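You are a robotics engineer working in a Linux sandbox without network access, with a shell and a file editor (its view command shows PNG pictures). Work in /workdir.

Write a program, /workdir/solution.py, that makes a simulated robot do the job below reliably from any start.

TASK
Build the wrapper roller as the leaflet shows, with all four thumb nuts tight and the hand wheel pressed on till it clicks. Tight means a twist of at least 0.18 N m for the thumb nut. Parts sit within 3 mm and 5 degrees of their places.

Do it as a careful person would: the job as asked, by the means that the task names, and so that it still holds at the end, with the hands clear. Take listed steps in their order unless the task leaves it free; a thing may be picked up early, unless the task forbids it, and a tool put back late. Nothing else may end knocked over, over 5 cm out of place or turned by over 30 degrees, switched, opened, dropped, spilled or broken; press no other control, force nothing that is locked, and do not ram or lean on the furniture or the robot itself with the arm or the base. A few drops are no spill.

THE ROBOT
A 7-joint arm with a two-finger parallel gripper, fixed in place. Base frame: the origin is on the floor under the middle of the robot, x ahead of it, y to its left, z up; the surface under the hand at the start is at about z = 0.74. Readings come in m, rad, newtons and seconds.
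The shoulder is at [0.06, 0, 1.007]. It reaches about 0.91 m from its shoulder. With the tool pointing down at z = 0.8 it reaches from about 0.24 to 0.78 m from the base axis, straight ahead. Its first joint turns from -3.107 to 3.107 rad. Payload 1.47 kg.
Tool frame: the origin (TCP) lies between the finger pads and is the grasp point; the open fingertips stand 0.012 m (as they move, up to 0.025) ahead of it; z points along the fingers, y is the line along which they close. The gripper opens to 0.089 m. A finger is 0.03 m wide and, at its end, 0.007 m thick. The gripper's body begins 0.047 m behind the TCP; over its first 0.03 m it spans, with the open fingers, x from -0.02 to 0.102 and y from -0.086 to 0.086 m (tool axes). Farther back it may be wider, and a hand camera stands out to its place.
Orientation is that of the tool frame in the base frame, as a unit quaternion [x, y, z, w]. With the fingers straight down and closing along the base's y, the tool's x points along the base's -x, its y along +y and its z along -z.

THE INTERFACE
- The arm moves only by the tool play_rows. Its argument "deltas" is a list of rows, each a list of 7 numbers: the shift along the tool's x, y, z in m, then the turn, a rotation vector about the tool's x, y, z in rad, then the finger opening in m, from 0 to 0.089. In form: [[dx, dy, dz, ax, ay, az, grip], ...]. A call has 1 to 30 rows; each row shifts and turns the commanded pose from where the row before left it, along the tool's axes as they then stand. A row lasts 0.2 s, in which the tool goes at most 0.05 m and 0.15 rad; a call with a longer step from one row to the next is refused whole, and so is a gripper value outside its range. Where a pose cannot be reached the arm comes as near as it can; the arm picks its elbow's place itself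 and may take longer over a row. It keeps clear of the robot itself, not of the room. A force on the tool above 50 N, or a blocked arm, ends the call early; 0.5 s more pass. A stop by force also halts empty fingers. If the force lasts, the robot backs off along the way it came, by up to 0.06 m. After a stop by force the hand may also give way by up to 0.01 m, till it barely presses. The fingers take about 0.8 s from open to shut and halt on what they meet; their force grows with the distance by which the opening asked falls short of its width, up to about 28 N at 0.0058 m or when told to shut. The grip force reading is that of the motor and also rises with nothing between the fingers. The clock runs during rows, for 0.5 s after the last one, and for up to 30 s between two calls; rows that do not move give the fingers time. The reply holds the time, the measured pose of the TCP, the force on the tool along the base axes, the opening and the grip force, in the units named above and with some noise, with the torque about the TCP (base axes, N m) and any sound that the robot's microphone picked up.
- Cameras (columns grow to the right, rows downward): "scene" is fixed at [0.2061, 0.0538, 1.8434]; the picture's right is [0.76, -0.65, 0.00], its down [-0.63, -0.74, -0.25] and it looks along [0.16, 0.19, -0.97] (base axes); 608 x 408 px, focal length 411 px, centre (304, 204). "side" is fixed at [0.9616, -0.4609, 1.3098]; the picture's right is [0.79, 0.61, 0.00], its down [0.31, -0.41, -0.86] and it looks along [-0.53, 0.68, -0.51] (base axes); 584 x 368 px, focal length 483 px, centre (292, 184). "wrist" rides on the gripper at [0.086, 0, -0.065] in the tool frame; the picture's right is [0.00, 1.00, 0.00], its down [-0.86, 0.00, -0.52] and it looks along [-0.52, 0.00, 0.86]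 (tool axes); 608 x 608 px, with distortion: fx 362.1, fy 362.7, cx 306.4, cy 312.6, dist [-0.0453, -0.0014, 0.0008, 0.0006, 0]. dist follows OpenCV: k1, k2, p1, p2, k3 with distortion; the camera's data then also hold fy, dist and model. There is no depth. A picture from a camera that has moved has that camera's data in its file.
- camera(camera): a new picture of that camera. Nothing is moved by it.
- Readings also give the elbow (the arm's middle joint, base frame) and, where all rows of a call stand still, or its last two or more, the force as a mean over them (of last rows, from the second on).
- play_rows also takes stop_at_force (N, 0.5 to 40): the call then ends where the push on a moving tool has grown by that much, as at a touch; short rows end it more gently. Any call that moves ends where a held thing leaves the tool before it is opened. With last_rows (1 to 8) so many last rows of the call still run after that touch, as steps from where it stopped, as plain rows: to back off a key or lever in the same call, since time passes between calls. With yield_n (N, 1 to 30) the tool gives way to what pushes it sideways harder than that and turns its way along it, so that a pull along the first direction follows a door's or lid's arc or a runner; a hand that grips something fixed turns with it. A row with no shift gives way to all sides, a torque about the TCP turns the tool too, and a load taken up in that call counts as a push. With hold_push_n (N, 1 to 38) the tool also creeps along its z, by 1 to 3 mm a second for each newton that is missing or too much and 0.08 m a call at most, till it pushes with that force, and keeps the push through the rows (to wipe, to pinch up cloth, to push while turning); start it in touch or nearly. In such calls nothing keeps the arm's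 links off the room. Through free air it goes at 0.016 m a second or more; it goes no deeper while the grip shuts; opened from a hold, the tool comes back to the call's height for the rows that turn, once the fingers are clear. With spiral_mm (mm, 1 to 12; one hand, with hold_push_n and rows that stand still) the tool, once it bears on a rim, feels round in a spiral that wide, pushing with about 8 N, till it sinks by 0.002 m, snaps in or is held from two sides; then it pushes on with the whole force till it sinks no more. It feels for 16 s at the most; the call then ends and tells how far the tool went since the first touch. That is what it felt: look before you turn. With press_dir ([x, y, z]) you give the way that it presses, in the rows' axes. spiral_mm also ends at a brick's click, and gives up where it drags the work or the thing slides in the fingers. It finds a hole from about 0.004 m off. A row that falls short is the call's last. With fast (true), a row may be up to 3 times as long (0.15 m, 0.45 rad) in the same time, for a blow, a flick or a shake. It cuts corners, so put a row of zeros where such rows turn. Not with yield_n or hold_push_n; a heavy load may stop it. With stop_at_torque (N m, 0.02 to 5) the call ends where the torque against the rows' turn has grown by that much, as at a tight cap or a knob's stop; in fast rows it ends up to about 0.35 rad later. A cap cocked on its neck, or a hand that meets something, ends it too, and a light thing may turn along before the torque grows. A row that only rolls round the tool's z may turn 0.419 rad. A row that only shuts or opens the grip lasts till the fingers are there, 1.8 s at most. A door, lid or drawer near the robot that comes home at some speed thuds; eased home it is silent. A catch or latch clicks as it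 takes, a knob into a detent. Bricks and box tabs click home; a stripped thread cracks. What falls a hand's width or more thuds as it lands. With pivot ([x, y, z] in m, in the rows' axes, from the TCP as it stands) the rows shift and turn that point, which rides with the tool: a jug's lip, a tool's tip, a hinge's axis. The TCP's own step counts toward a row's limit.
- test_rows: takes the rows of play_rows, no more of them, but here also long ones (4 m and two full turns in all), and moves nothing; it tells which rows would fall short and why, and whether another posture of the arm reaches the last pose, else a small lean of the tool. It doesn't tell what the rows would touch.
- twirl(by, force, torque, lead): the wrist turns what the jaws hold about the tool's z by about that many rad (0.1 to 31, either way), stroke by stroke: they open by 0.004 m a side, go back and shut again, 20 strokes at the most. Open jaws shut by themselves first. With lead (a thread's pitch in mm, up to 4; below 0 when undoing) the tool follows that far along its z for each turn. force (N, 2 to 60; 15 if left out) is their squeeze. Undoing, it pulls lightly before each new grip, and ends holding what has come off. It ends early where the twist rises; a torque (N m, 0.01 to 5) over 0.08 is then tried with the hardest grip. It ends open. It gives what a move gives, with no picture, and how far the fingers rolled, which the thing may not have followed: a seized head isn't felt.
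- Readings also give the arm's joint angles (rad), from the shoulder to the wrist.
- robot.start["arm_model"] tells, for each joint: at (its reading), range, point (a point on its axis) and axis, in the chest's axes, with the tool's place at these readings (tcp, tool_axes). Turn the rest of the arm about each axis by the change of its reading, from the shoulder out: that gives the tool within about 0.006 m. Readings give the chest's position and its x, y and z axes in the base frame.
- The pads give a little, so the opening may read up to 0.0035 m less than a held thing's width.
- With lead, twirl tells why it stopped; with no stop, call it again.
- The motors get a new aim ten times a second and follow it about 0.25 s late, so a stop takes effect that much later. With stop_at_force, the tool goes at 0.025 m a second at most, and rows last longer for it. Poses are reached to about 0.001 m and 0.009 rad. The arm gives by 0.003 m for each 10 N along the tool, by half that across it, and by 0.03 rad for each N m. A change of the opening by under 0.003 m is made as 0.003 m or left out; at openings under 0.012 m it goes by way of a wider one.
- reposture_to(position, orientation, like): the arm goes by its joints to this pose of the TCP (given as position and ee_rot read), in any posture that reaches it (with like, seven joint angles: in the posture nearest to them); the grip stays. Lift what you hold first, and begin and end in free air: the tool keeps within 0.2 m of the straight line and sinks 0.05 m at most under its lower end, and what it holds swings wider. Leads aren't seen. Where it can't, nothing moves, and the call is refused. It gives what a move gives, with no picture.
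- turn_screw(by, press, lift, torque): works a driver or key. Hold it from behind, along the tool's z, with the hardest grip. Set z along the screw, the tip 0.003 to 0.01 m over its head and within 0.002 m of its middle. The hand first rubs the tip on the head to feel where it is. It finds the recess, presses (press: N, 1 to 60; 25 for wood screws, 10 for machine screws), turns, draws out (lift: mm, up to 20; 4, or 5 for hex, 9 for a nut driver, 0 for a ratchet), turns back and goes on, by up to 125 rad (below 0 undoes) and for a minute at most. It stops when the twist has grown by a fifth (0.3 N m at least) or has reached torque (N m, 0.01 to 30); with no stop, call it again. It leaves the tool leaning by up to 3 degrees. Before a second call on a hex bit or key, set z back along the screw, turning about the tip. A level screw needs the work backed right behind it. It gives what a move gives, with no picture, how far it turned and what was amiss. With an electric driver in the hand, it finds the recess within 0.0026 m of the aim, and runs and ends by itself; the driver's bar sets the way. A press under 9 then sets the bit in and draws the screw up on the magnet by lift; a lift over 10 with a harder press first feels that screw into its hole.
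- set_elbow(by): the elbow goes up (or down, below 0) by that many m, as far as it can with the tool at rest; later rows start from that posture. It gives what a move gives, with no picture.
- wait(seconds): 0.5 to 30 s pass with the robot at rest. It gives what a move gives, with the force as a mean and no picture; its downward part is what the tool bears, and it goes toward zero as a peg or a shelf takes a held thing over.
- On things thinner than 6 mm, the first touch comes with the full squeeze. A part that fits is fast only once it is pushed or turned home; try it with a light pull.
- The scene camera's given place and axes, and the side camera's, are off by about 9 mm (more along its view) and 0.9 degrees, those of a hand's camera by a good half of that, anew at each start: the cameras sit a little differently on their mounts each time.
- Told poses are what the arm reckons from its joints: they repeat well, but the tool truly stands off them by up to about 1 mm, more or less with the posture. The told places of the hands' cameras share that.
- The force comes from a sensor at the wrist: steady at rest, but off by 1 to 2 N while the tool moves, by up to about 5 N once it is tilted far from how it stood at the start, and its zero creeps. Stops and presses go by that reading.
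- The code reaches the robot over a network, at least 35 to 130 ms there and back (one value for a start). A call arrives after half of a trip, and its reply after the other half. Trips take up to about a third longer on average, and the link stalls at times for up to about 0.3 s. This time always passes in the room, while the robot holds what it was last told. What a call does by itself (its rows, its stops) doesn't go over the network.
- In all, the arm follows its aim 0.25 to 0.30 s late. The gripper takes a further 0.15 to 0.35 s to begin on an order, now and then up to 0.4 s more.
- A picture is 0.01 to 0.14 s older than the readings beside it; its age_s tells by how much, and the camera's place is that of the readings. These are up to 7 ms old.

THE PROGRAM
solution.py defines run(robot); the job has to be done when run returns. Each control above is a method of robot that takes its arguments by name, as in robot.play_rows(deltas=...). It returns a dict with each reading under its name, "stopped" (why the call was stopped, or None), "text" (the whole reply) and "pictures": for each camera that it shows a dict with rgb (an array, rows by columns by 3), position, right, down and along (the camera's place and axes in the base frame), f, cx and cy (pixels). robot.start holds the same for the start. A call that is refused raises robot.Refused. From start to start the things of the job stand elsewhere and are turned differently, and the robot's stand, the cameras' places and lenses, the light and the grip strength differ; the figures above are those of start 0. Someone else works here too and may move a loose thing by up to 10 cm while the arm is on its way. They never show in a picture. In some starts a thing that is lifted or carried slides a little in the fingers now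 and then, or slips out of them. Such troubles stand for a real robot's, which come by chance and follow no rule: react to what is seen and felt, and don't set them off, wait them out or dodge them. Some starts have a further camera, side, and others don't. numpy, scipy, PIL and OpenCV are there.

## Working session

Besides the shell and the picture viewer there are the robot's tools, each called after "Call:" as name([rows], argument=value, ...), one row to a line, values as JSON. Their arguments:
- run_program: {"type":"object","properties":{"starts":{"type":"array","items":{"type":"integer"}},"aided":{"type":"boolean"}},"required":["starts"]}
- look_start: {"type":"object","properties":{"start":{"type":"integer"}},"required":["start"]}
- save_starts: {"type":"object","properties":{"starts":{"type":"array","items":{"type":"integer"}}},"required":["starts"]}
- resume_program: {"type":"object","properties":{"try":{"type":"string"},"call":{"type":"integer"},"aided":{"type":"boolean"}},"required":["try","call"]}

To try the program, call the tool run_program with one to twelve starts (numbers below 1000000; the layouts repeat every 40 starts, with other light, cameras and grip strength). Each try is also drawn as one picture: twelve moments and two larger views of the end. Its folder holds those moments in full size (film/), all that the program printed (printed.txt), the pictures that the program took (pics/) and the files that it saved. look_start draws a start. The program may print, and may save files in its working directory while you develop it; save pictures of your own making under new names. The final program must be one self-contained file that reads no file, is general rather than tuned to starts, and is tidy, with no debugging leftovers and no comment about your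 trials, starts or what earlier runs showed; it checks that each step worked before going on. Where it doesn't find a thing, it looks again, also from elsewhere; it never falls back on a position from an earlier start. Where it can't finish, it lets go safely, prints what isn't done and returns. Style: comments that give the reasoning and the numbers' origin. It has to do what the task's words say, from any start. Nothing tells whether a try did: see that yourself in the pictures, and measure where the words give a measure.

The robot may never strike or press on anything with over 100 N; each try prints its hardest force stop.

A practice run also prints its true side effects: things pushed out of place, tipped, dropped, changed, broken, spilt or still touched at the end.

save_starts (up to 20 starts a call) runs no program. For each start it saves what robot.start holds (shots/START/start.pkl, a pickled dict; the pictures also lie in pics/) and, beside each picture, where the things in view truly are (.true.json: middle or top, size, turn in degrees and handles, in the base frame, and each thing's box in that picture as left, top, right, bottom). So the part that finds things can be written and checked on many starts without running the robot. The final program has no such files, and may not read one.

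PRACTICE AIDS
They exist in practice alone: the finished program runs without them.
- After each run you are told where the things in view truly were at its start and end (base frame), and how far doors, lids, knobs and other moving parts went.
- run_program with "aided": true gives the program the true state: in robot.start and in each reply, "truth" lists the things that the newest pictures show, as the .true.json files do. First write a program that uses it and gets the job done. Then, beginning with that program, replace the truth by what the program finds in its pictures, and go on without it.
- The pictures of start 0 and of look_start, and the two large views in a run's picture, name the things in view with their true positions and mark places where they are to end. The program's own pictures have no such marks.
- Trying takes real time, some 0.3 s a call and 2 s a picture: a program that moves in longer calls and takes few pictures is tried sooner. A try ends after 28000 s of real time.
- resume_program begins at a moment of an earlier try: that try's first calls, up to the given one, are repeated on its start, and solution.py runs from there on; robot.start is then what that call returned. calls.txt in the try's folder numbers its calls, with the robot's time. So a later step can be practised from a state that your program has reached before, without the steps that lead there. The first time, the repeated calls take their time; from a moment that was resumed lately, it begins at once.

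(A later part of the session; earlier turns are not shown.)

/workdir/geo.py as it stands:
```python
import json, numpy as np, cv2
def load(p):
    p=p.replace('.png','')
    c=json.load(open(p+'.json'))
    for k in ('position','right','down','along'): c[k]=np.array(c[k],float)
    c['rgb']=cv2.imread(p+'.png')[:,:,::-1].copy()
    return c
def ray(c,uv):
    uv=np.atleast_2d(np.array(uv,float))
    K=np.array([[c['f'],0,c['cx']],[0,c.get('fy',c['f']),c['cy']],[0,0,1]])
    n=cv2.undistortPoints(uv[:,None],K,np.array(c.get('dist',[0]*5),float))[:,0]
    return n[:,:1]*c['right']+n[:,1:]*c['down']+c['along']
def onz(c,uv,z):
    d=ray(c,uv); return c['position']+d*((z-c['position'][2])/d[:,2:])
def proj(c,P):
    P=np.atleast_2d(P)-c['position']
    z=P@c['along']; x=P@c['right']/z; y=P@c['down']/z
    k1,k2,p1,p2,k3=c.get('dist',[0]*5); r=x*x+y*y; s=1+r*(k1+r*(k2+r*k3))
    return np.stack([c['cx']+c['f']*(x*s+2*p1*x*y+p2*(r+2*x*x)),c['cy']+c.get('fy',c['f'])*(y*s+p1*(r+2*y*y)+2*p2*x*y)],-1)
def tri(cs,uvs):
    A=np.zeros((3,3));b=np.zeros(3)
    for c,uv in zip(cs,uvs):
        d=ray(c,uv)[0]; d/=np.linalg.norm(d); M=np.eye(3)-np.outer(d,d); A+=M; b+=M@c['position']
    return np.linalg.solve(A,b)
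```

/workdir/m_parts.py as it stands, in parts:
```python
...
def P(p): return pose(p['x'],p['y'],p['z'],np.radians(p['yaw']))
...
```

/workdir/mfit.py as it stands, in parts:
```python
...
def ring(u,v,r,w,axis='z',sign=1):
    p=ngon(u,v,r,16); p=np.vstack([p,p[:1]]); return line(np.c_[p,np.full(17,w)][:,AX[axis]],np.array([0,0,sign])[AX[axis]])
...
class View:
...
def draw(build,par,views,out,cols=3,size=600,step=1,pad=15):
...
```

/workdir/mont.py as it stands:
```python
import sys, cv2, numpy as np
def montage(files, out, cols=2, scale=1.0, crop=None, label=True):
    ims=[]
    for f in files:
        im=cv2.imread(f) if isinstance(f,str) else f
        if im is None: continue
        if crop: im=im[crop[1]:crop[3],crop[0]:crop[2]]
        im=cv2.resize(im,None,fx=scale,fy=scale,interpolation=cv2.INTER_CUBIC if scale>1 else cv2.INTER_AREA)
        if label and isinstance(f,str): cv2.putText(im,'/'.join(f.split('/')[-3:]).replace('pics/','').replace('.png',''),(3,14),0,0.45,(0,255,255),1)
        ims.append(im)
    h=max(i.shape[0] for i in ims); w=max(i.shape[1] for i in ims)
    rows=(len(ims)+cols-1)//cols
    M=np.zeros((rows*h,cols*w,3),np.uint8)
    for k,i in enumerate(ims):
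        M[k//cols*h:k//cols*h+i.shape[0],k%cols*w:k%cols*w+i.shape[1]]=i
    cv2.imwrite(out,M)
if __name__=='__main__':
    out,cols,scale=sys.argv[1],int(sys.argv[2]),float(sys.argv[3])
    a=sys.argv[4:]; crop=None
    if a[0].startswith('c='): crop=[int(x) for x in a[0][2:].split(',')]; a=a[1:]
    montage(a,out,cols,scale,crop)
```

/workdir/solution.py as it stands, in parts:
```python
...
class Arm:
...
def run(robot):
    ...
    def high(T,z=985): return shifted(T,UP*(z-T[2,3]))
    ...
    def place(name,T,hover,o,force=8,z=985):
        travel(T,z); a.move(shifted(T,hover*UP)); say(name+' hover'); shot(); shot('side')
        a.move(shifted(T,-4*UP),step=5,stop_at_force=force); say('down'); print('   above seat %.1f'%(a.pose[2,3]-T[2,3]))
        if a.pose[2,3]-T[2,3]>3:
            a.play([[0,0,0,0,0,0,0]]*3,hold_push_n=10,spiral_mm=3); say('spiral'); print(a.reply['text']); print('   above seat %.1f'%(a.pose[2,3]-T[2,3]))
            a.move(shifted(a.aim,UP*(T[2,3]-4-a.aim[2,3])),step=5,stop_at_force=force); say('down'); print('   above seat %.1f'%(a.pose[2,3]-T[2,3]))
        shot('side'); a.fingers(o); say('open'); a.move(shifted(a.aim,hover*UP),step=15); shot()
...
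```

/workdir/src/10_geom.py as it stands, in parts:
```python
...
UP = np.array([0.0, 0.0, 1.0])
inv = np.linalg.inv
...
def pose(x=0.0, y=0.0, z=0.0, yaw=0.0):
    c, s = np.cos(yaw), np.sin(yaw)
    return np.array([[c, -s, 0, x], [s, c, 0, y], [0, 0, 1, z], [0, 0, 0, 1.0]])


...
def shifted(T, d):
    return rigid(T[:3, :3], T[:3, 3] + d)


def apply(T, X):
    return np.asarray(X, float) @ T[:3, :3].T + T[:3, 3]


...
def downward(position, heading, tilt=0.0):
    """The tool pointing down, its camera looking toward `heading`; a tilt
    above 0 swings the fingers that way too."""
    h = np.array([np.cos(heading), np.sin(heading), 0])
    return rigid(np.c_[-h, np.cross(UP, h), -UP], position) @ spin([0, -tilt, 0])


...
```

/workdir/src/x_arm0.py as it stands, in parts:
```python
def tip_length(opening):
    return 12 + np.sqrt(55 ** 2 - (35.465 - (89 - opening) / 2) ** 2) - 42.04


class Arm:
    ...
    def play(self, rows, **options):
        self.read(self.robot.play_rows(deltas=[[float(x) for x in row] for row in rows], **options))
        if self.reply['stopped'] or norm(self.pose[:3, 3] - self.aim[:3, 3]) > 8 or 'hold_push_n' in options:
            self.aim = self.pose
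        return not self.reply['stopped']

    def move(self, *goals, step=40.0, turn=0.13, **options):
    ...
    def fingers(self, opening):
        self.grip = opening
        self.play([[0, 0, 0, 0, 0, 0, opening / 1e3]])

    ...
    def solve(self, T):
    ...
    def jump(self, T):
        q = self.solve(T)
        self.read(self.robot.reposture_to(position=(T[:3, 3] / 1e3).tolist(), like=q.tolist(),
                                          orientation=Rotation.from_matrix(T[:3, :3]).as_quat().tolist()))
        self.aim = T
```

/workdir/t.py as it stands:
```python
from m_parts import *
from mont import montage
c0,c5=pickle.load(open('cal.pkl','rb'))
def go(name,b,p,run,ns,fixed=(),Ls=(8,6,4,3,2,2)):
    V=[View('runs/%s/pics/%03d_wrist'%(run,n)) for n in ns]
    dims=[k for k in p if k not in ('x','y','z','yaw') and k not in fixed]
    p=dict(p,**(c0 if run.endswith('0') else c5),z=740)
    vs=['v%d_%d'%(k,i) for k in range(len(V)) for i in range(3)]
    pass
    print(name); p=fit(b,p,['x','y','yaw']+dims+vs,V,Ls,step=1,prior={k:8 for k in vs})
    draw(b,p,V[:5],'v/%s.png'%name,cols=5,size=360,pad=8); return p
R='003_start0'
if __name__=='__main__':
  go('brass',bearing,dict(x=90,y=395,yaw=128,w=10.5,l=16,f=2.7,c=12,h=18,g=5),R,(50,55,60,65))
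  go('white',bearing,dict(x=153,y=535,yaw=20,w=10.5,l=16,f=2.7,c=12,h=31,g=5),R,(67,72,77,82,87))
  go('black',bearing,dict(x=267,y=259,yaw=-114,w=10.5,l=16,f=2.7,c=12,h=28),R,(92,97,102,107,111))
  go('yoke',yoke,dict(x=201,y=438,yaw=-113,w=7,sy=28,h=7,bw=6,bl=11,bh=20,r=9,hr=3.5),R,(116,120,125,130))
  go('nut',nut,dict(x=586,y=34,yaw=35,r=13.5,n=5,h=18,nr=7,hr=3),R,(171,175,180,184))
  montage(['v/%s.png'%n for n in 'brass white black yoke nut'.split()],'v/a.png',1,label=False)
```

Call:
run_program(starts=[0])

```text
start 0: the program ran to its end; ended at 259 s after 166 calls; force stops 0; side effects: none; picture: runs/007_start0/film.png
truly, at the start (base frame, m): red roller frame middle [0.515, 0.214, 0.809], turned -45.0 degrees; brass bearing middle [0.09, 0.395, 0.749], turned 128.0 degrees; brass bearing middle [0.333, 0.293, 0.749], turned -104.0 degrees; white bearing middle [0.393, 0.192, 0.755], turned -147.0 degrees; white bearing middle [0.153, 0.535, 0.755], turned 20.0 degrees; black bearing middle [0.267, 0.259, 0.754], turned -114.0 degrees; black bearing middle [0.33, 0.209, 0.754], turned -1.0 degrees; drive roller middle [0.349, 0.414, 0.761], turned -59.0 degrees; upper roller middle [0.394, 0.454, 0.761], turned -59.0 degrees; steel yoke middle [0.201, 0.438, 0.75], turned -113.0 degrees; steel yoke middle [0.482, 0.104, 0.75], turned 50.0 degrees; feed table middle [0.761, 0.016, 0.777], turned -168.0 degrees; teal gear guard middle [0.409, 0.072, 0.79], turned -151.0 degrees; thumb nut middle [0.586, 0.034, 0.749], turned 35.0 degrees; thumb nut middle [0.374, 0.139, 0.749], turned -157.0 degrees; thumb nut middle [0.7, 0.169, 0.749], turned 179.0 degrees
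truly, at the end (base frame, m): red roller frame middle [0.513, 0.212, 0.809], turned -45.0 degrees; brass bearing middle [0.574, 0.139, 0.789], turned 135.0 degrees; brass bearing middle [0.454, 0.259, 0.789], turned -45.0 degrees; white bearing middle [0.454, 0.259, 0.813], turned -45.0 degrees; white bearing middle [0.575, 0.138, 0.813], turned -45.0 degrees; black bearing middle [0.454, 0.259, 0.843], turned -45.0 degrees; black bearing middle [0.575, 0.138, 0.843], turned -45.0 degrees; drive roller middle [0.519, 0.194, 0.797], turned 28.0 degrees; upper roller middle [0.512, 0.202, 0.828], turned -22.0 degrees; steel yoke middle [0.201, 0.438, 0.75], turned -113.0 degrees; steel yoke middle [0.482, 0.104, 0.75], turned 50.0 degrees; feed table middle [0.761, 0.016, 0.777], turned -168.0 degrees; teal gear guard middle [0.409, 0.072, 0.79], turned -151.0 degrees; thumb nut middle [0.586, 0.034, 0.749], turned 35.0 degrees; thumb nut middle [0.374, 0.139, 0.749], turned -157.0 degrees; thumb nut middle [0.7, 0.169, 0.749], turned 179.0 degrees
31, 0.05, 1.2909]
joints allow a turn about the tool's z of: [3.316, -2.793]
the tool went since the first touch: [-0.0015, -0.0011, -0.0247]
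chest position: [0.0002, 0.0, 1.007]
chest axes: [[1.0, 0.0, 0.0], [0.0, 1.0, 0.0], [0.0, 0.0, 1.0]]
stopped in row 3: it sank and bears again, or is held from two sides; the commanded pose is now the measured one
   above seat 0.5
down             t228 [-84.8  -2.4 129.4] F [ 0.2 -0.2  1. ] T [-0.05  0.04  0.  ] o20.8 stopped in row 1: the force on the tool changed by as much as was asked; the commanded pose now lies on the row's line, as far along as the tool got  ['stopped in row 1']
   above seat 0.5
open             t229 [-84.9  -2.5 129.3] F [0.2 0.1 0.1] T [-0.01  0.01 -0.01] o27.2   ['mean force']
black down       t238 [-137.1 -126.2   40.9] F [ 0.1 -0.   0. ] T [-0.01  0.01  0.  ] o36.4   []
shut             t240 [-137.1 -126.1   40.9] F [0.2 0.2 0.1] T [-0.03  0.01  0.  ] o20.8   ['mean force']
black hover      t247 [ 8.490e+01 -1.000e-01  1.709e+02] F [ 0.4 -0.   0.1] T [ 0.01  0.07 -0.02] o20.8   []
down             t249 [ 85.9   0.8 158.5] F [-0.1 -0.2  0.6] T [-0.01 -0.01  0.  ] o20.8 stopped in row 6: the force on the tool changed by as much as was asked; the commanded pose now lies on the row's line, as far along as the tool got  ['stopped in row 6']
   above seat 29.6
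spiral           t255 [ 85.8  -3.  129.1] F [-0.1 -0.2  0.9] T [0.   0.03 0.  ] o20.8 stopped in row 3: it sank and bears again, or is held from two sides; the commanded pose is now the measured one  ['mean force', 'the tool went since the first touch', 'stopped in row 3']
time: 255.2
position: [0.5744, 0.1386, 0.8691]
ee_rot: [0.925, 0.381, -0.001, 0.0]
wrist_force: [-0.2, -0.1, 0.9]
mean force: [-1.22, -0.36, 5.33]
ft_torque: [0.02, 0.02, 0.0]
opening: 0.0208
grasp_force: 28.3
joint angles: [0.269, 0.316, -0.007, 1.927, 0.002, 0.899, -0.52]
elbow: [0.196, 0.0371, 1.2692]
joints allow a turn about the tool's z of: [4.189, -2.618]
the tool went since the first touch: [-0.0022, -0.0029, -0.0291]
chest position: [0.0002, 0.0, 1.007]
chest axes: [[1.0, 0.0, 0.0], [0.0, 1.0, 0.0], [0.0, 0.0, 1.0]]
stopped in row 3: it sank and bears again, or is held from two sides; the commanded pose is now the measured one
   above seat 0.2
down             t256 [ 85.8  -3.  129.1] F [-1.8 -3.4  7.2] T [-0.05  0.04  0.  ] o20.8   []
   above seat 0.2
open             t258 [ 85.7  -3.  129. ] F [ 0.2 -0.1  0. ] T [ 0.01  0.02 -0.01] o27.2   ['mean force']
```

```bash
cd /workdir && grep -v -E '^(time|position|ee_rot|wrist_force|mean force|ft_torque|opening|grasp_force|joint|elbow|chest|stopped in)' runs/007_start0/printed.txt | sed 's/stopped in row//; s/the force on the tool changed.*got/TOUCH/' | cut -c1-150
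```

```text
brass down       t12 [-193.7  -65.    33.3] F [ 0.1 -0.2  0. ] T [ 0.04 -0.   -0.01] o35.6   []
shut             t13 [-193.8  -63.9   33.5] F [-0.  -0.3  0.1] T [ 0.01 -0.03 -0.01] o20.8   ['mean force']
brass hover      t20 [-8.490e+01 -1.000e-01  1.647e+02] F [ 0.1 -0.1 -0.4] T [0.02 0.01 0.  ] o20.8   []
down             t24 [-84.6   0.1  91.2] F [ 0.2 -1.1  0.6] T [ 0.18 -0.04  0.  ] o20.8  17: TOUCH  ['stopped in row 17']
   above seat 18.3
spiral           t28 [-84.8  -0.1  90.8] F [0.8 1.  0. ] T [ 0.08  0.05 -0.01] o20.8  3: it sank and bears again, or is held from two sides; the comma
the tool went since the first touch: [-0.0006, -0.0003, -0.0001]
   above seat 17.9
down             t30 [-84.8  -0.1  90.7] F [0.3 0.3 0. ] T [ 0.04  0.01 -0.01] o20.8  2: TOUCH  ['stopped in row 2']
   above seat 17.8
open             t31 [-84.8  -0.1  90.7] F [-0.  -0.3  0.1] T [ 0.05 -0.01 -0.01] o26.4   ['mean force']
brass down       t42 [-438.1 -163.8   34.1] F [-0.  -0.3  0.2] T [ 0.04 -0.01  0.  ] o35.6   []
shut             t44 [-438.1 -163.9   34.2] F [ 0.1 -0.3  0.3] T [0.04 0.01 0.01] o20.8   ['mean force']
brass hover      t52 [ 84.8   0.3 164. ] F [-0.1 -0.2 -0.5] T [ 0.03 -0.01  0.  ] o20.8   []
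down             t56 [85.2  0.4 91.1] F [ 0.2 -0.4 -0.5] T [0.05 0.01 0.  ] o20.8  17: TOUCH  ['stopped in row 17']
   above seat 18.2
spiral           t68 [85.1 -3.9 75.6] F [-0.7 -6.1  4.3] T [ 0.52  0.12 -0.02] o20.8  3: it sank and bears again, or is held from two sides; the comma
the tool went since the first touch: [-0.0035, -0.0027, -0.0154]
   above seat 2.7
down             t69 [85.2 -4.4 75.7] F [ 0.9  0.5 -0.1] T [ 0.02 -0.02  0.  ] o20.8  1: TOUCH  ['stopped in row 1']
   above seat 2.8
open             t72 [85.2 -4.4 75.7] F [-0.1 -0.3 -0.2] T [ 0.02 -0.02  0.  ] o26.4   ['mean force']
drive down       t84 [-276.    34.7   36.3] F [-0.1 -0.2  0. ] T [ 0.04 -0.01 -0.01] o42.4   []
shut             t86 [-276.    34.5   36.4] F [-0.1 -0.2  0. ] T [ 0.06 -0.01  0.01] o29.6   ['mean force']
drive hover      t94 [  0.2   0.6 171.6] F [ 0.1 -0.2 -3.1] T [ 0.03 -0.01 -0.01] o29.6   []
down             t99 [ 0.4 -0.6 74.2] F [ 0.6 -1.6 -2.1] T [-0.02 -0.04 -0.15] o29.6  21: TOUCH  ['stopped in row 21']
   above seat 3.5
spiral           t105 [ 0.1 -2.1 72.7] F [ 0.7 -0.4 -1.7] T [-0.01 -0.04  0.01] o29.6  3: it sank and bears again, or is held from two sides; the comm
the tool went since the first touch: [-0.0016, -0.0013, -0.0015]
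   above seat 2.0
down             t106 [-0.1 -1.3 72.9] F [ 0.1 -0.6 -2.2] T [ 0.03 -0.04  0.  ] o29.6  2: TOUCH  ['stopped in row 2']
   above seat 2.2
open             t107 [ 0.1 -1.6 72.6] F [ 0.2 -0.1  0. ] T [ 0.01  0.01 -0.01] o36.0   ['mean force']
white down       t118 [-80.5 -93.3  41.5] F [-0.1 -0.1  0.1] T [ 0.03 -0.03  0.  ] o36.0   []
shut             t119 [-80.5 -93.2  41.6] F [-0.1 -0.2  0.2] T [ 0.03 -0.01 -0.01] o20.8   ['mean force']
white hover      t126 [-8.530e+01 -1.000e-01  1.724e+02] F [0.1 0.1 0.1] T [-0.01  0.01  0.  ] o20.8   []
down             t130 [-84.   -0.2 110.6] F [ 1.5 -0.5 -0.4] T [ 0.02  0.01 -0.03] o20.8  15: TOUCH  ['stopped in row 15']
   above seat 11.7
spiral           t148 [-84.9  -3.1  99.3] F [1.4 4.8 3.1] T [ 0.02  0.01 -0.05] o20.8   ['mean force', 'the tool went since the first touch']
the tool went since the first touch: [-0.0028, -0.0017, 0.0]
   above seat 0.4
down             t149 [-84.8  -3.   99.3] F [0.2 0.1 1. ] T [-0.   -0.01 -0.01] o20.8  1: TOUCH  ['stopped in row 1']
   above seat 0.4
open             t150 [-84.9  -3.   99.2] F [-0.  -0.1  0.1] T [ 0.03 -0.01 -0.01] o27.2   ['mean force']
white down       t160 [-492.3  -20.4   41.7] F [ 0.1 -0.1  0.3] T [ 0.03  0.01 -0.01] o36.4   []
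shut             t162 [-492.4  -20.3   41.9] F [ 0.1 -0.1  0.5] T [ 0.02 -0.01 -0.01] o20.8   ['mean force']
white hover      t168 [ 8.480e+01 -1.000e-01  1.722e+02] F [ 0.2 -0.1  0. ] T [ 0.01  0.03 -0.01] o20.8   []
down             t170 [ 85.9  -1.4 157. ] F [-0.2 -2.5  0.2] T [-0.08  0.03 -0.02] o20.8  5: TOUCH  ['stopped in row 5']
   above seat 58.1
spiral           t176 [ 85.8  -3.2 101.8] F [-0.1 -0.1  0.8] T [-0.03  0.04 -0.01] o20.8  3: it sank and bears again, or is held from two sides; the c
the tool went since the first touch: [-0.0014, -0.0014, -0.0553]
   above seat 2.9
down             t177 [ 85.9  -3.1 101.8] F [ 0.1 -0.1  0.6] T [-0.04  0.02  0.  ] o20.8  2: TOUCH  ['stopped in row 2']
   above seat 2.9
open             t178 [ 85.9  -3.1 101.9] F [ 0.1 -0.1  0.1] T [ 0.01 -0.    0.  ] o27.2   ['mean force']
upper down       t190 [-261.3   92.1   36.2] F [ 0.2 -0.2  0.2] T [ 0.04  0.01 -0.01] o42.4   []
shut             t192 [-261.2   91.7   36.9] F [ 0.4 -0.8  2.4] T [ 0.01  0.02 -0.01] o29.6   ['mean force']
upper hover      t198 [ -0.2  -0.4 170.4] F [ 0.1 -0.1 -3.2] T [ 0.01 -0.01  0.  ] o29.6   []
down             t202 [  0.7  -1.7 104.6] F [ 0.2 -2.3 -1.2] T [-0.05  0.05  0.  ] o29.6  15: TOUCH  ['stopped in row 15']
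   above seat 2.9
open             t204 [-1.000e-01  0.000e+00  1.045e+02] F [ 0.2 -0.1  0. ] T [0.   0.03 0.  ] o36.0   ['mean force']
black down       t213 [-217.  -134.9   40.3] F [0.3 0.1 0.2] T [-0.01  0.03  0.  ] o36.0   []
shut             t214 [-217.2 -134.9   40.5] F [ 0.1 -0.1  0.1] T [ 0.    0.01 -0.01] o20.8   ['mean force']
black hover      t221 [-85.    0.2 171.7] F [ 0.1 -0.1  0.1] T [0.01 0.01 0.  ] o20.8   []
down             t223 [-84.7  -1.1 154.3] F [ 0.4 -2.2  0.8] T [-0.04  0.03 -0.02] o20.8  6: TOUCH  ['stopped in row 6']
   above seat 25.4
spiral           t227 [-84.9  -2.7 129.4] F [ 0.3 -0.   1. ] T [-0.01  0.04 -0.01] o20.8  3: it sank and bears again, or is held from two sides; the c
the tool went since the first touch: [-0.0015, -0.0011, -0.0247]
   above seat 0.5
down             t228 [-84.8  -2.4 129.4] F [ 0.2 -0.2  1. ] T [-0.05  0.04  0.  ] o20.8  1: TOUCH  ['stopped in row 1']
   above seat 0.5
open             t229 [-84.9  -2.5 129.3] F [0.2 0.1 0.1] T [-0.01  0.01 -0.01] o27.2   ['mean force']
black down       t238 [-137.1 -126.2   40.9] F [ 0.1 -0.   0. ] T [-0.01  0.01  0.  ] o36.4   []
shut             t240 [-137.1 -126.1   40.9] F [0.2 0.2 0.1] T [-0.03  0.01  0.  ] o20.8   ['mean force']
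black hover      t247 [ 8.490e+01 -1.000e-01  1.709e+02] F [ 0.4 -0.   0.1] T [ 0.01  0.07 -0.02] o20.8   []
down             t249 [ 85.9   0.8 158.5] F [-0.1 -0.2  0.6] T [-0.01 -0.01  0.  ] o20.8  6: TOUCH  ['stopped in row 6']
   above seat 29.6
spiral           t255 [ 85.8  -3.  129.1] F [-0.1 -0.2  0.9] T [0.   0.03 0.  ] o20.8  3: it sank and bears again, or is held from two sides; the comm
the tool went since the first touch: [-0.0022, -0.0029, -0.0291]
   above seat 0.2
down             t256 [ 85.8  -3.  129.1] F [-1.8 -3.4  7.2] T [-0.05  0.04  0.  ] o20.8   []
   above seat 0.2
open             t258 [ 85.7  -3.  129. ] F [ 0.2 -0.1  0. ] T [ 0.01  0.02 -0.01] o27.2   ['mean force']
```

View /workdir/runs/007_start0/film.png

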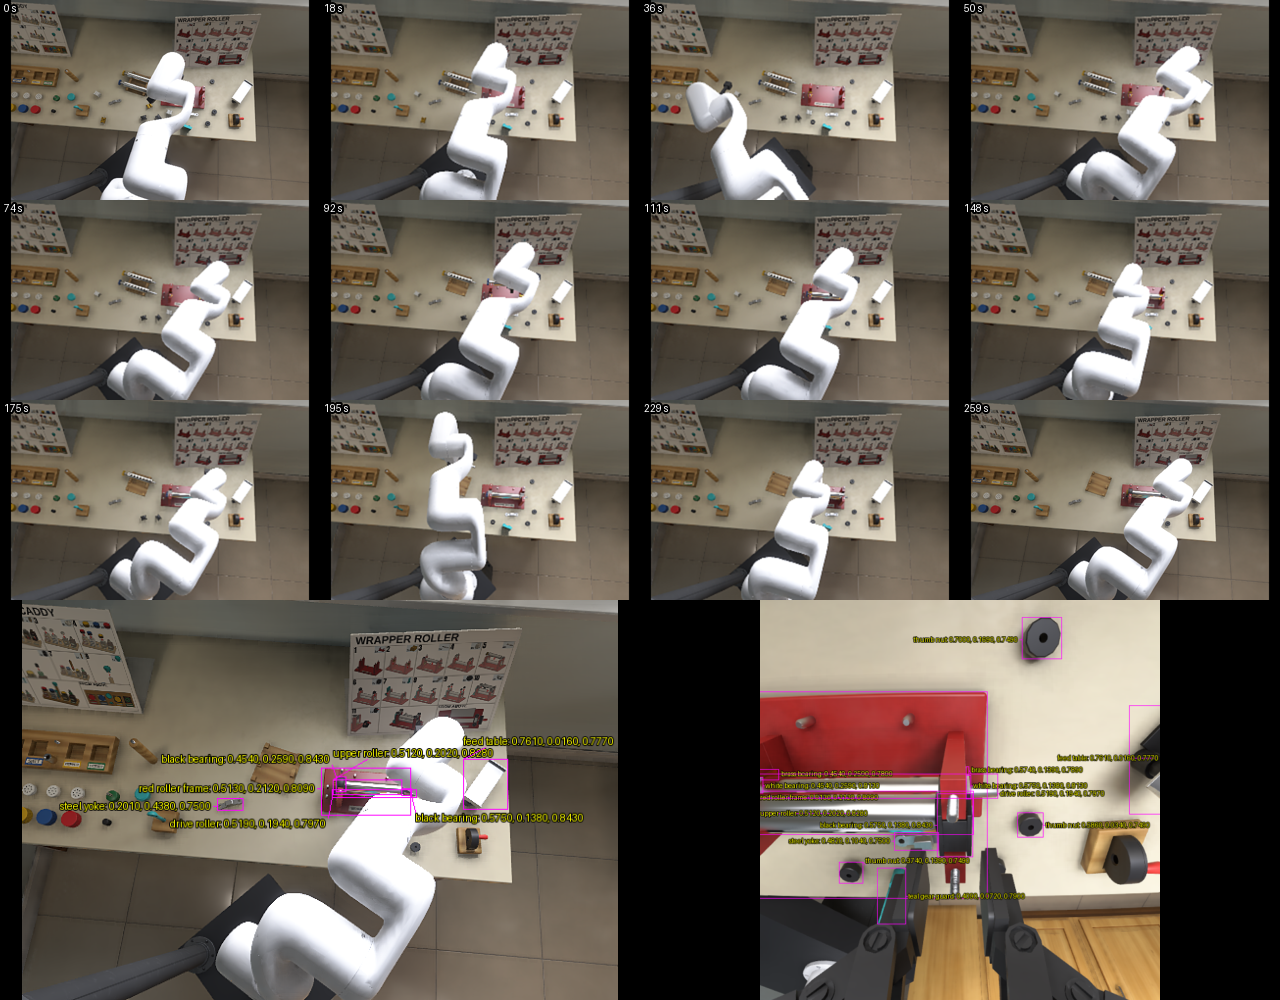

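```bash
cd /workdir && ls runs/007_start0/pics/*side.png | head -20 | xargs -n1 basename | tr '\n' ' '; ls runs/007_start0/pics/*wrist.png | xargs -n1 basename | tr '\n' ' '; python3 mont.py v/a.png 3 3.5 c=230,40,420,270 $(ls runs/007_start0/pics/*side.png | sed -n 2,7p)
```

```text
000_side.png 017_side.png 023_side.png 043_side.png 049_side.png 070_side.png 076_side.png 096_side.png 101_side.png 120_side.png 125_side.png 144_side.png 146_side.png 165_side.png 169_side.png 188_side.png 193_side.png 000_wrist.png 006_wrist.png 011_wrist.png 016_wrist.png 026_wrist.png 032_wrist.png 037_wrist.png 042_wrist.png 053_wrist.png 059_wrist.png 064_wrist.png 069_wrist.png 079_wrist.png 085_wrist.png 090_wrist.png 095_wrist.png 104_wrist.png 110_wrist.png 114_wrist.png 119_wrist.png 128_wrist.png 134_wrist.png 138_wrist.png 143_wrist.png 149_wrist.png 155_wrist.png 159_wrist.png 164_wrist.png 173_wrist.png 178_wrist.png 183_wrist.png 187_wrist.png 196_wrist.png 
```

View /workdir/v/a.png

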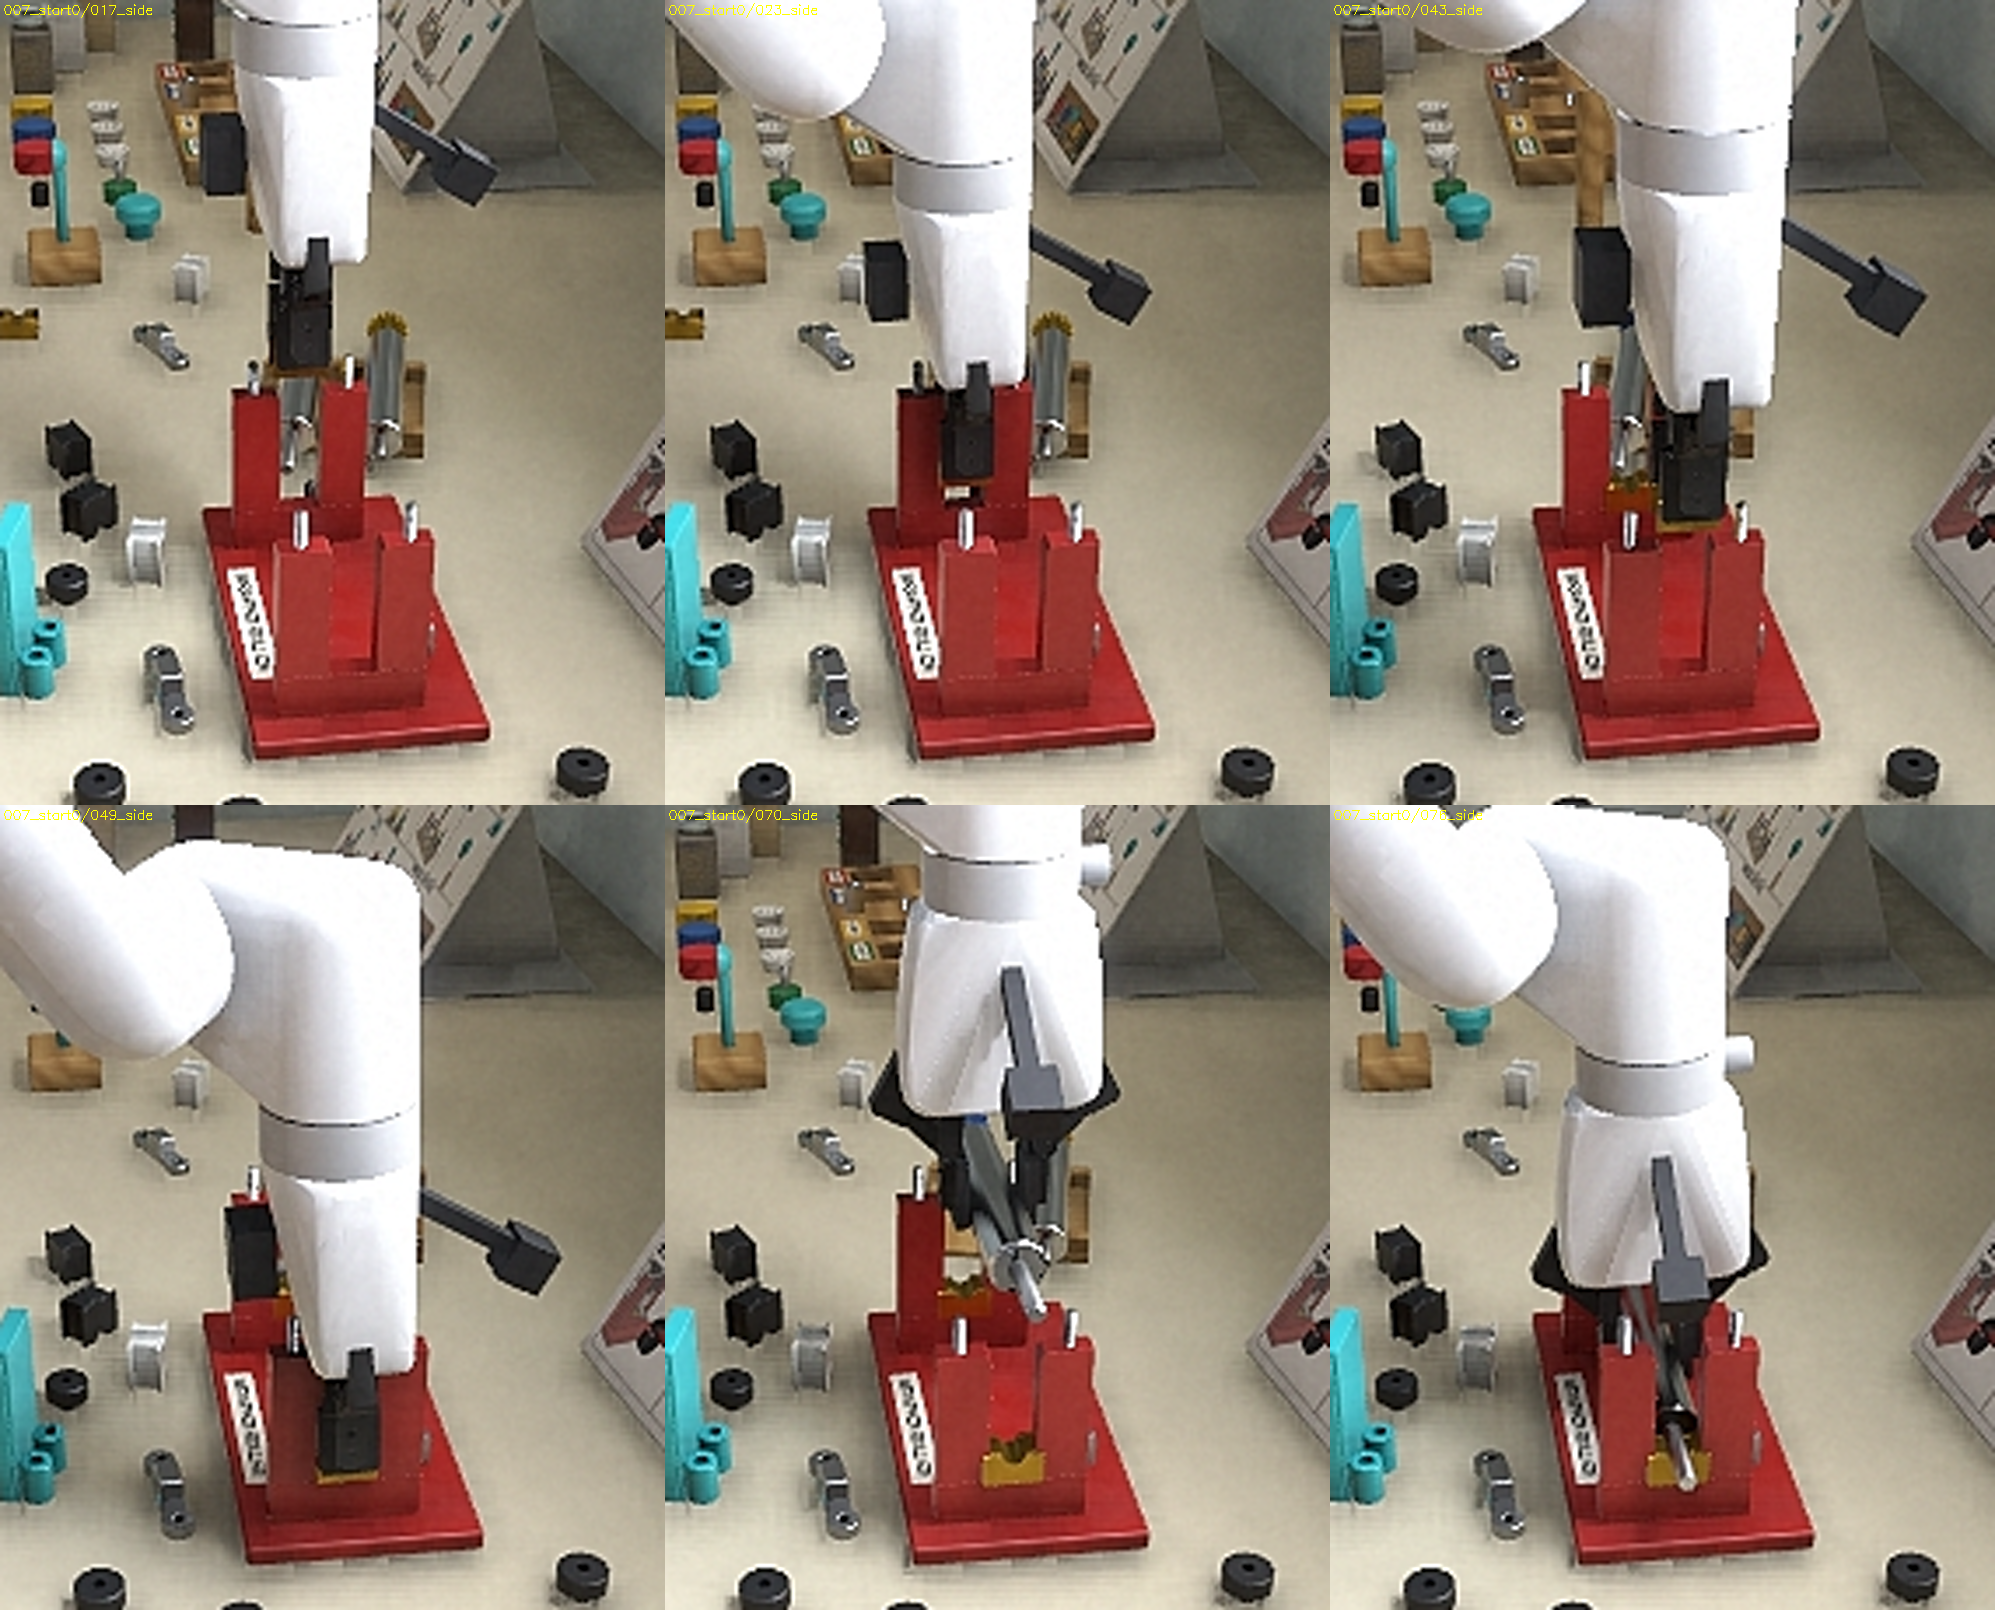

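```bash
cd /workdir && tail -3 runs/007_start0/calls.txt | cut -c1-200; cat > t3.py <<'E'
from t import *
def wheel2(p):
    s=[cyl(0,32,28,-9.5,9.5,'x',n=32),ring(0,32,6.9,-9.5,'x',-1),cyl(0,49,5.2,9.5,35.3,'x',r2=6.2,n=16)]
    return s,P(p)
V=[View('runs/003_start0/pics/%03d_wrist'%n) for n in (189,171,175,180,184)]+[View('runs/007_start0/pics/%03d_wrist'%n) for n in (0,196)]
from geo import *
c=load('start0/pics/000_wrist'); a,b=onz(c,[(66,408),(46,431)],.785); print(a,b,np.degrees(np.arctan2(*(b-a)[1::-1])))
p=dict(x=a[0]*1e3,y=a[1]*1e3,z=740,yaw=np.degrees(np.arctan2(*(b-a)[1::-1])),**c0)
p=fit(wheel2,p,['x','y','yaw'],V,(20,14,14,10,8,6,4,3,2),step=1)
draw(wheel2,p,[V[0],V[5],V[6]],'v/a.png',size=400)
f=pickle.load(open('pf2.pkl','rb')); f.update(c0,x=513.8,y=199.2,yaw=-45,h=12,floor=40,top=117,stop=137,z=740)
V=[View('runs/007_start0/pics/%03d_wrist'%n) for n in (196,173,149,164)]
f=fit(frame,f,['x','y','yaw'],V,(4,3,2,2),step=3)
V=[View('runs/003_start0/pics/%03d_wrist'%n) for n in (171,175,180,184,7,11,14,18)]
p=fit(nut,dict(x=511,y=10,z=740,yaw=0,r=13.4,n=5.6,h=18,nr=6.9,hr=3.1,**c0),['x','y','yaw'],V,(10,8,6,4,3,2),step=1)
V=[View('runs/003_start0/pics/%03d_wrist'%n) for n in (135,139,144,148,153)]
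p=fit(guard,dict(x=409+5,y=72+2.8,z=740,yaw=-151,x0=9.3,x1=20.3,w=22.8,h=99,gy=14,r=8.9,sh=24,hr=4.3,**c0),['x','y','yaw'],V,(14,10,8,6,4,3,2),step=1)
E
python3 t3.py
```

```text
164 257.8 s play_rows
165 259.0 s play_rows
166 259.1 s camera
[ 0.63790742 -0.05581092  0.785     ] [ 0.67917539 -0.09731198  0.785     ] -45.16135083638744
rms 0.61 inl 0.38 x=634.45(0.07) y=-59.53(0.08) yaw=-48.92(0.21)
rms 0.49 inl 0.53 x=513.57(0.02) y=198.86(0.02) yaw=-44.97(0.02)
rms 0.62 inl 0.40 x=512.57(0.05) y=10.65(0.05) yaw=-4.45(0.88)
rms 0.43 inl 0.62 x=414.61(0.02) y=75.58(0.03) yaw=-151.52(0.07)
```

View /workdir/v/a.png

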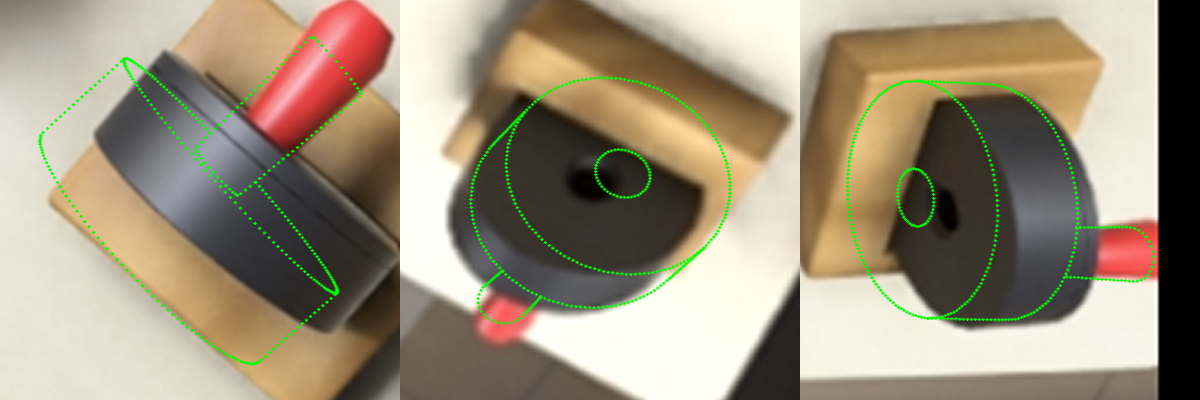

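```bash
cd /workdir && P=runs/007_start0/pics; python3 mont.py v/a.png 4 0.8 $P/{006,011,016,026,059,064,069,079,085,090,095,164}_wrist.png
```

```text
(no output)
```

View /workdir/v/a.png

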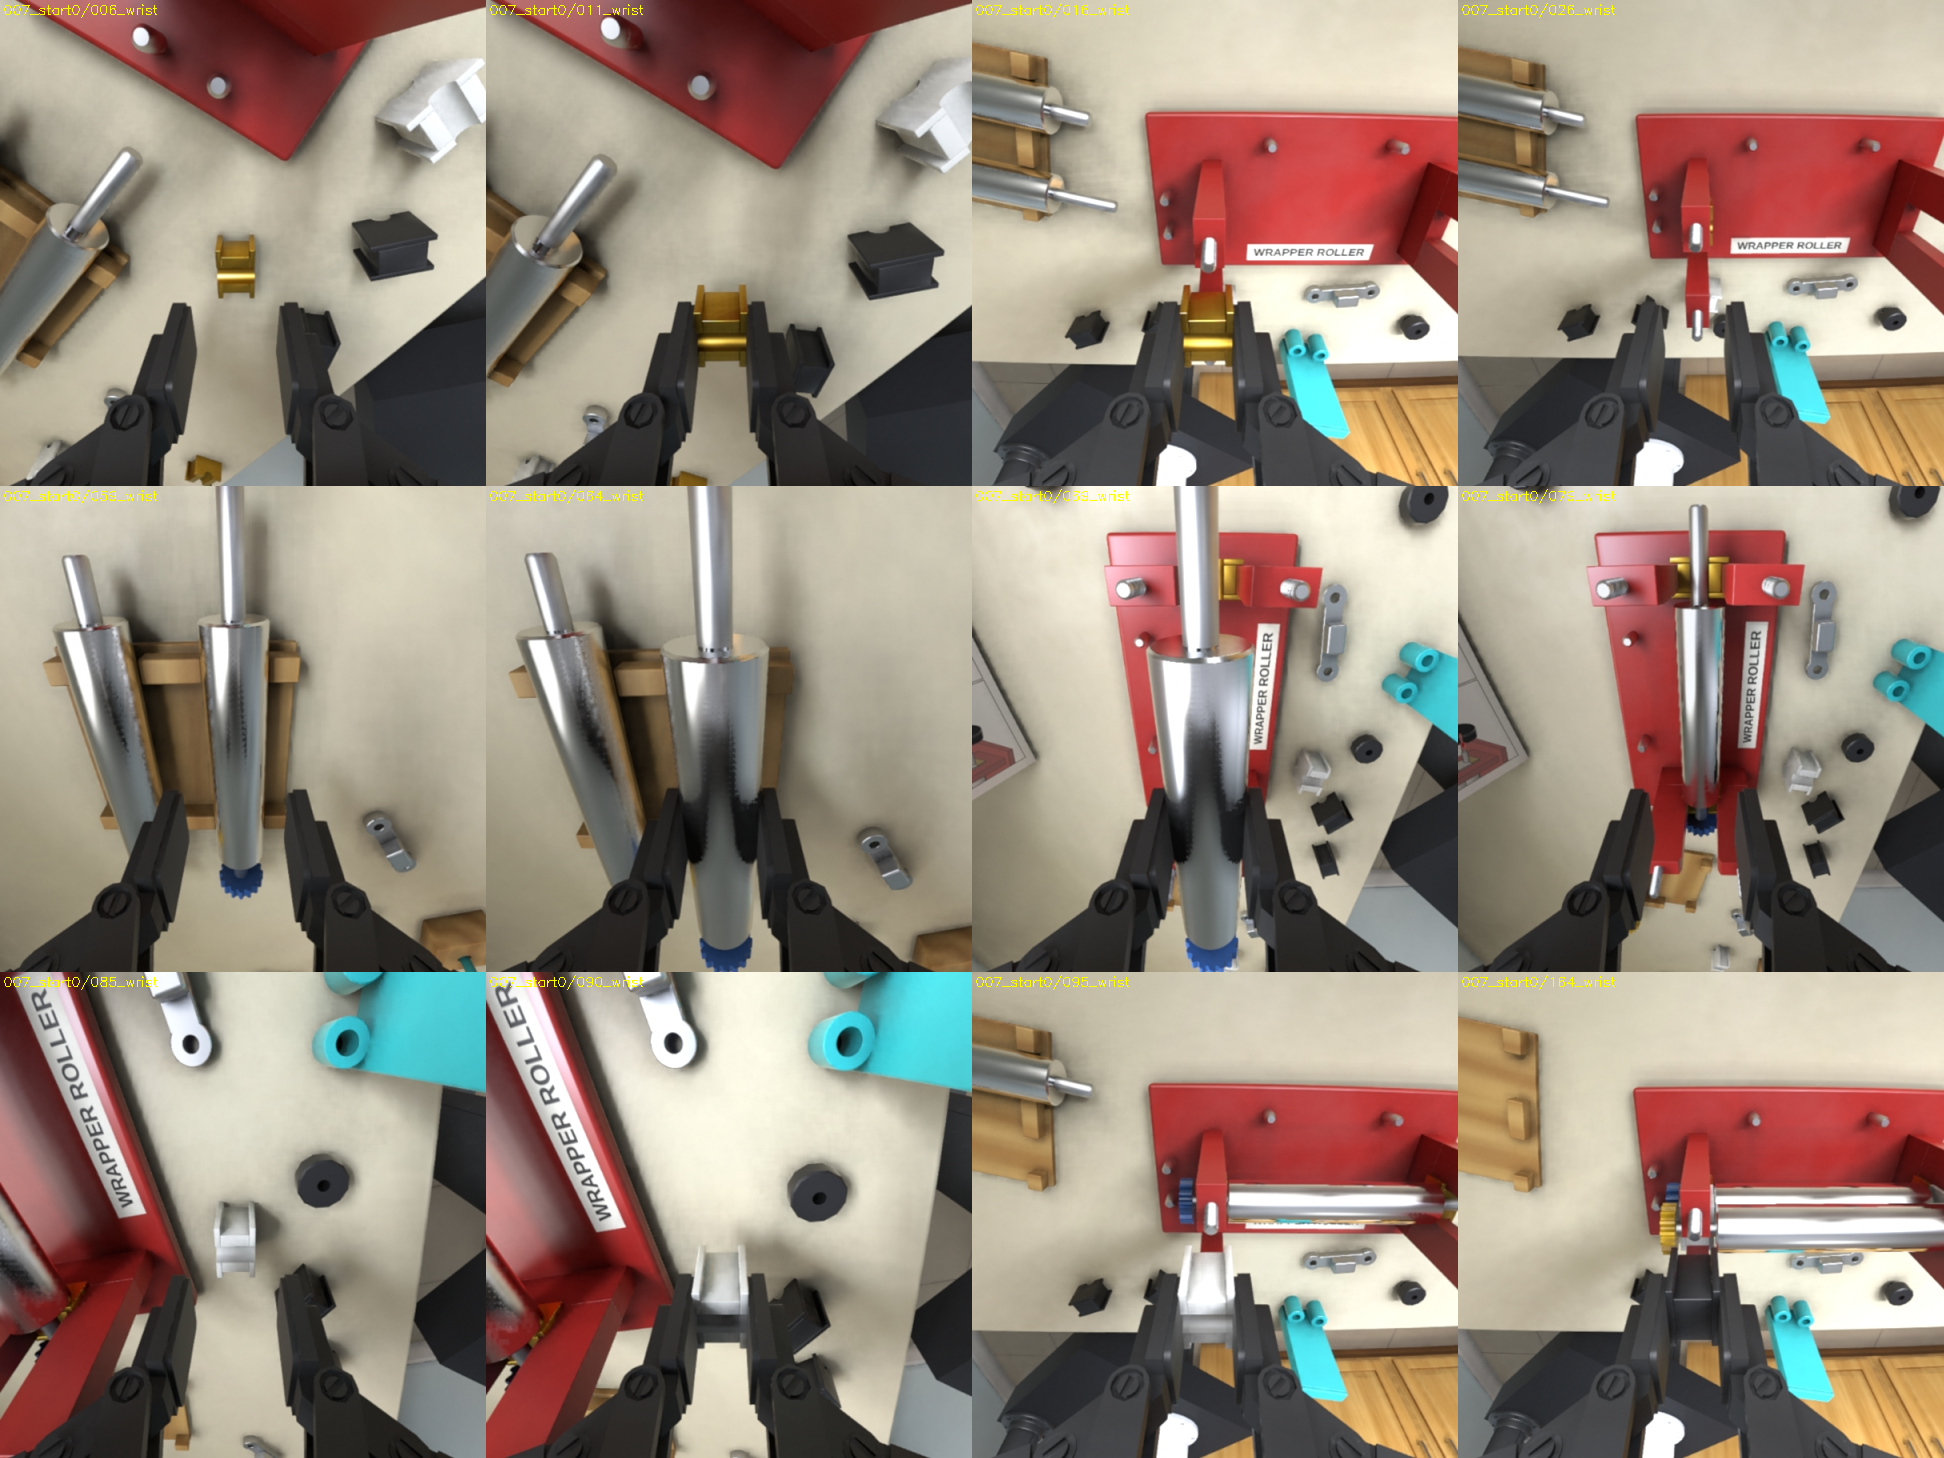

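```bash
cd /workdir && sed -i "s/p=dict(x=a\[0\]\*1e3,y=a\[1\]\*1e3/p=dict(x=644,y=-65/; s/(20,14,14,10,8,6,4,3,2),step=1/(10,8,6,4,3,2),step=1/" t3.py && python3 t3.py | head -2
cat > src/x_common.py <<'E'

D=np.radians
class X:
    def __init__(s,robot,F): s.r=robot; s.a=Arm(robot); s.F=F; s.a.grip=min(89,s.a.opening)
    def say(s,t):
        a=s.a;F=s.F;r=a.reply; p=apply(inv(F),a.pose[:3,3])
        std=('time','position','ee_rot','wrist_force','mean force','ft_torque','opening','grasp_force','joint','elbow','chest')
        ex=[l.replace('the force on the tool changed by as much as was asked','TOUCH').split('; the commanded')[0] for l in r['text'].split('\n') if not l.startswith(std)]
        print('%-12s t%.0f'%(t,r['time']),np.round(p,1).tolist(),'F',np.round(F[:3,:3].T@a.force,1).tolist(),'T',np.round(F[:3,:3].T@r['ft_torque'],2).tolist(),'o%.1f g%.0f'%(a.opening,r['grasp_force']),' | '.join(ex))
    def shot(s,c='wrist'): s.r.camera(camera=c)
    def travel(s,T,z=985):
        a=s.a; high=lambda T,z: shifted(T,UP*(z-T[2,3]))
        a.move(high(a.aim,max(z,a.aim[2,3])))
        H=high(T,z)
        for i in range(10):
            if a.solve(H) is None: H=shifted(H,-10*UP)
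        a.jump(H)
    def best(s,P,grasps):
        c=[(abs(q[6]),i) for i,G in enumerate(grasps) for q in [s.a.solve(P@G)] if q is not None]
        return grasps[min(c)[1]]
    def pick(s,name,P,G,o,z=985):
        a=s.a; T=P@G; s.travel(T,z); a.fingers(o); a.move(shifted(T,45*UP)); s.shot(); a.move(T,step=10,stop_at_force=8); s.say(name+' down'); a.fingers(0); s.say('shut'); a.move(shifted(T,30*UP),step=10); s.shot()
    def lower(s,name,T,hover,force=8,z=985):
        a=s.a; s.travel(T,z); a.move(shifted(T,hover*UP)); s.say(name+' hover'); s.shot(); s.shot('side')
        a.move(shifted(T,-4*UP),step=5,stop_at_force=force); s.say('down'); print('   above seat %.1f'%(a.pose[2,3]-T[2,3]))
    def place(s,name,T,hover,o,force=8,z=985):
        a=s.a; s.lower(name,T,hover,force,z)
        if a.pose[2,3]-T[2,3]>3:
            a.play([[0,0,0,0,0,0,0]]*3,hold_push_n=10,spiral_mm=3); s.say('spiral'); print('   above seat %.1f'%(a.pose[2,3]-T[2,3]))
            a.move(shifted(a.aim,UP*(T[2,3]-4-a.aim[2,3])),step=5,stop_at_force=force); s.say('down'); print('   above seat %.1f'%(a.pose[2,3]-T[2,3]))
        s.shot('side'); a.fingers(o); s.say('open'); a.move(shifted(a.aim,hover*UP),step=15); s.shot()
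E
cat > src/x_mech.py <<'E'
def run(robot):
    F=pose(513.6,198.9,740,D(-44.97)); x=X(robot,F); a=x.a
    P=pose(414.6,75.6,740,D(-151.5)); G=downward([8,0,99-22+tip_length(46)],0)
    x.pick('guard',P,G,62); x.place('guard',F@pose(-120,0,12)@G,30,54,z=1020)
    for (px,py,yaw),side in (((482,104,50),-1),((201,438,-113),1)):
        P=pose(px,py,740,D(yaw)); gs=[downward([0,0,9+tip_length(21)],h) for h in (0,np.pi)]
        x.pick('yoke',P,x.best(P,gs),34); Q=F@pose(85*side,0,117.5); x.place('yoke',Q@x.best(Q,gs),30,28)
    P=pose(586,34,740,D(35)); gs=[downward([0,0,13.5+tip_length(26)],D(15+30*k)) for k in range(12)]
    x.pick('nut',P,x.best(P,gs),40); Q=F@pose(85,-28,124.5); x.lower('nut',Q@x.best(Q,gs),25,force=4)
    x.shot(); x.shot('side')
E
cat src/10_geom.py src/x_arm0.py src/x_common.py src/x_mech.py > solution.py
```

```text
[ 0.63790742 -0.05581092  0.785     ] [ 0.67917539 -0.09731198  0.785     ] -45.16135083638744
rms 0.59 inl 0.41 x=642.78(0.09) y=-63.66(0.08) yaw=-39.80(0.23)
```

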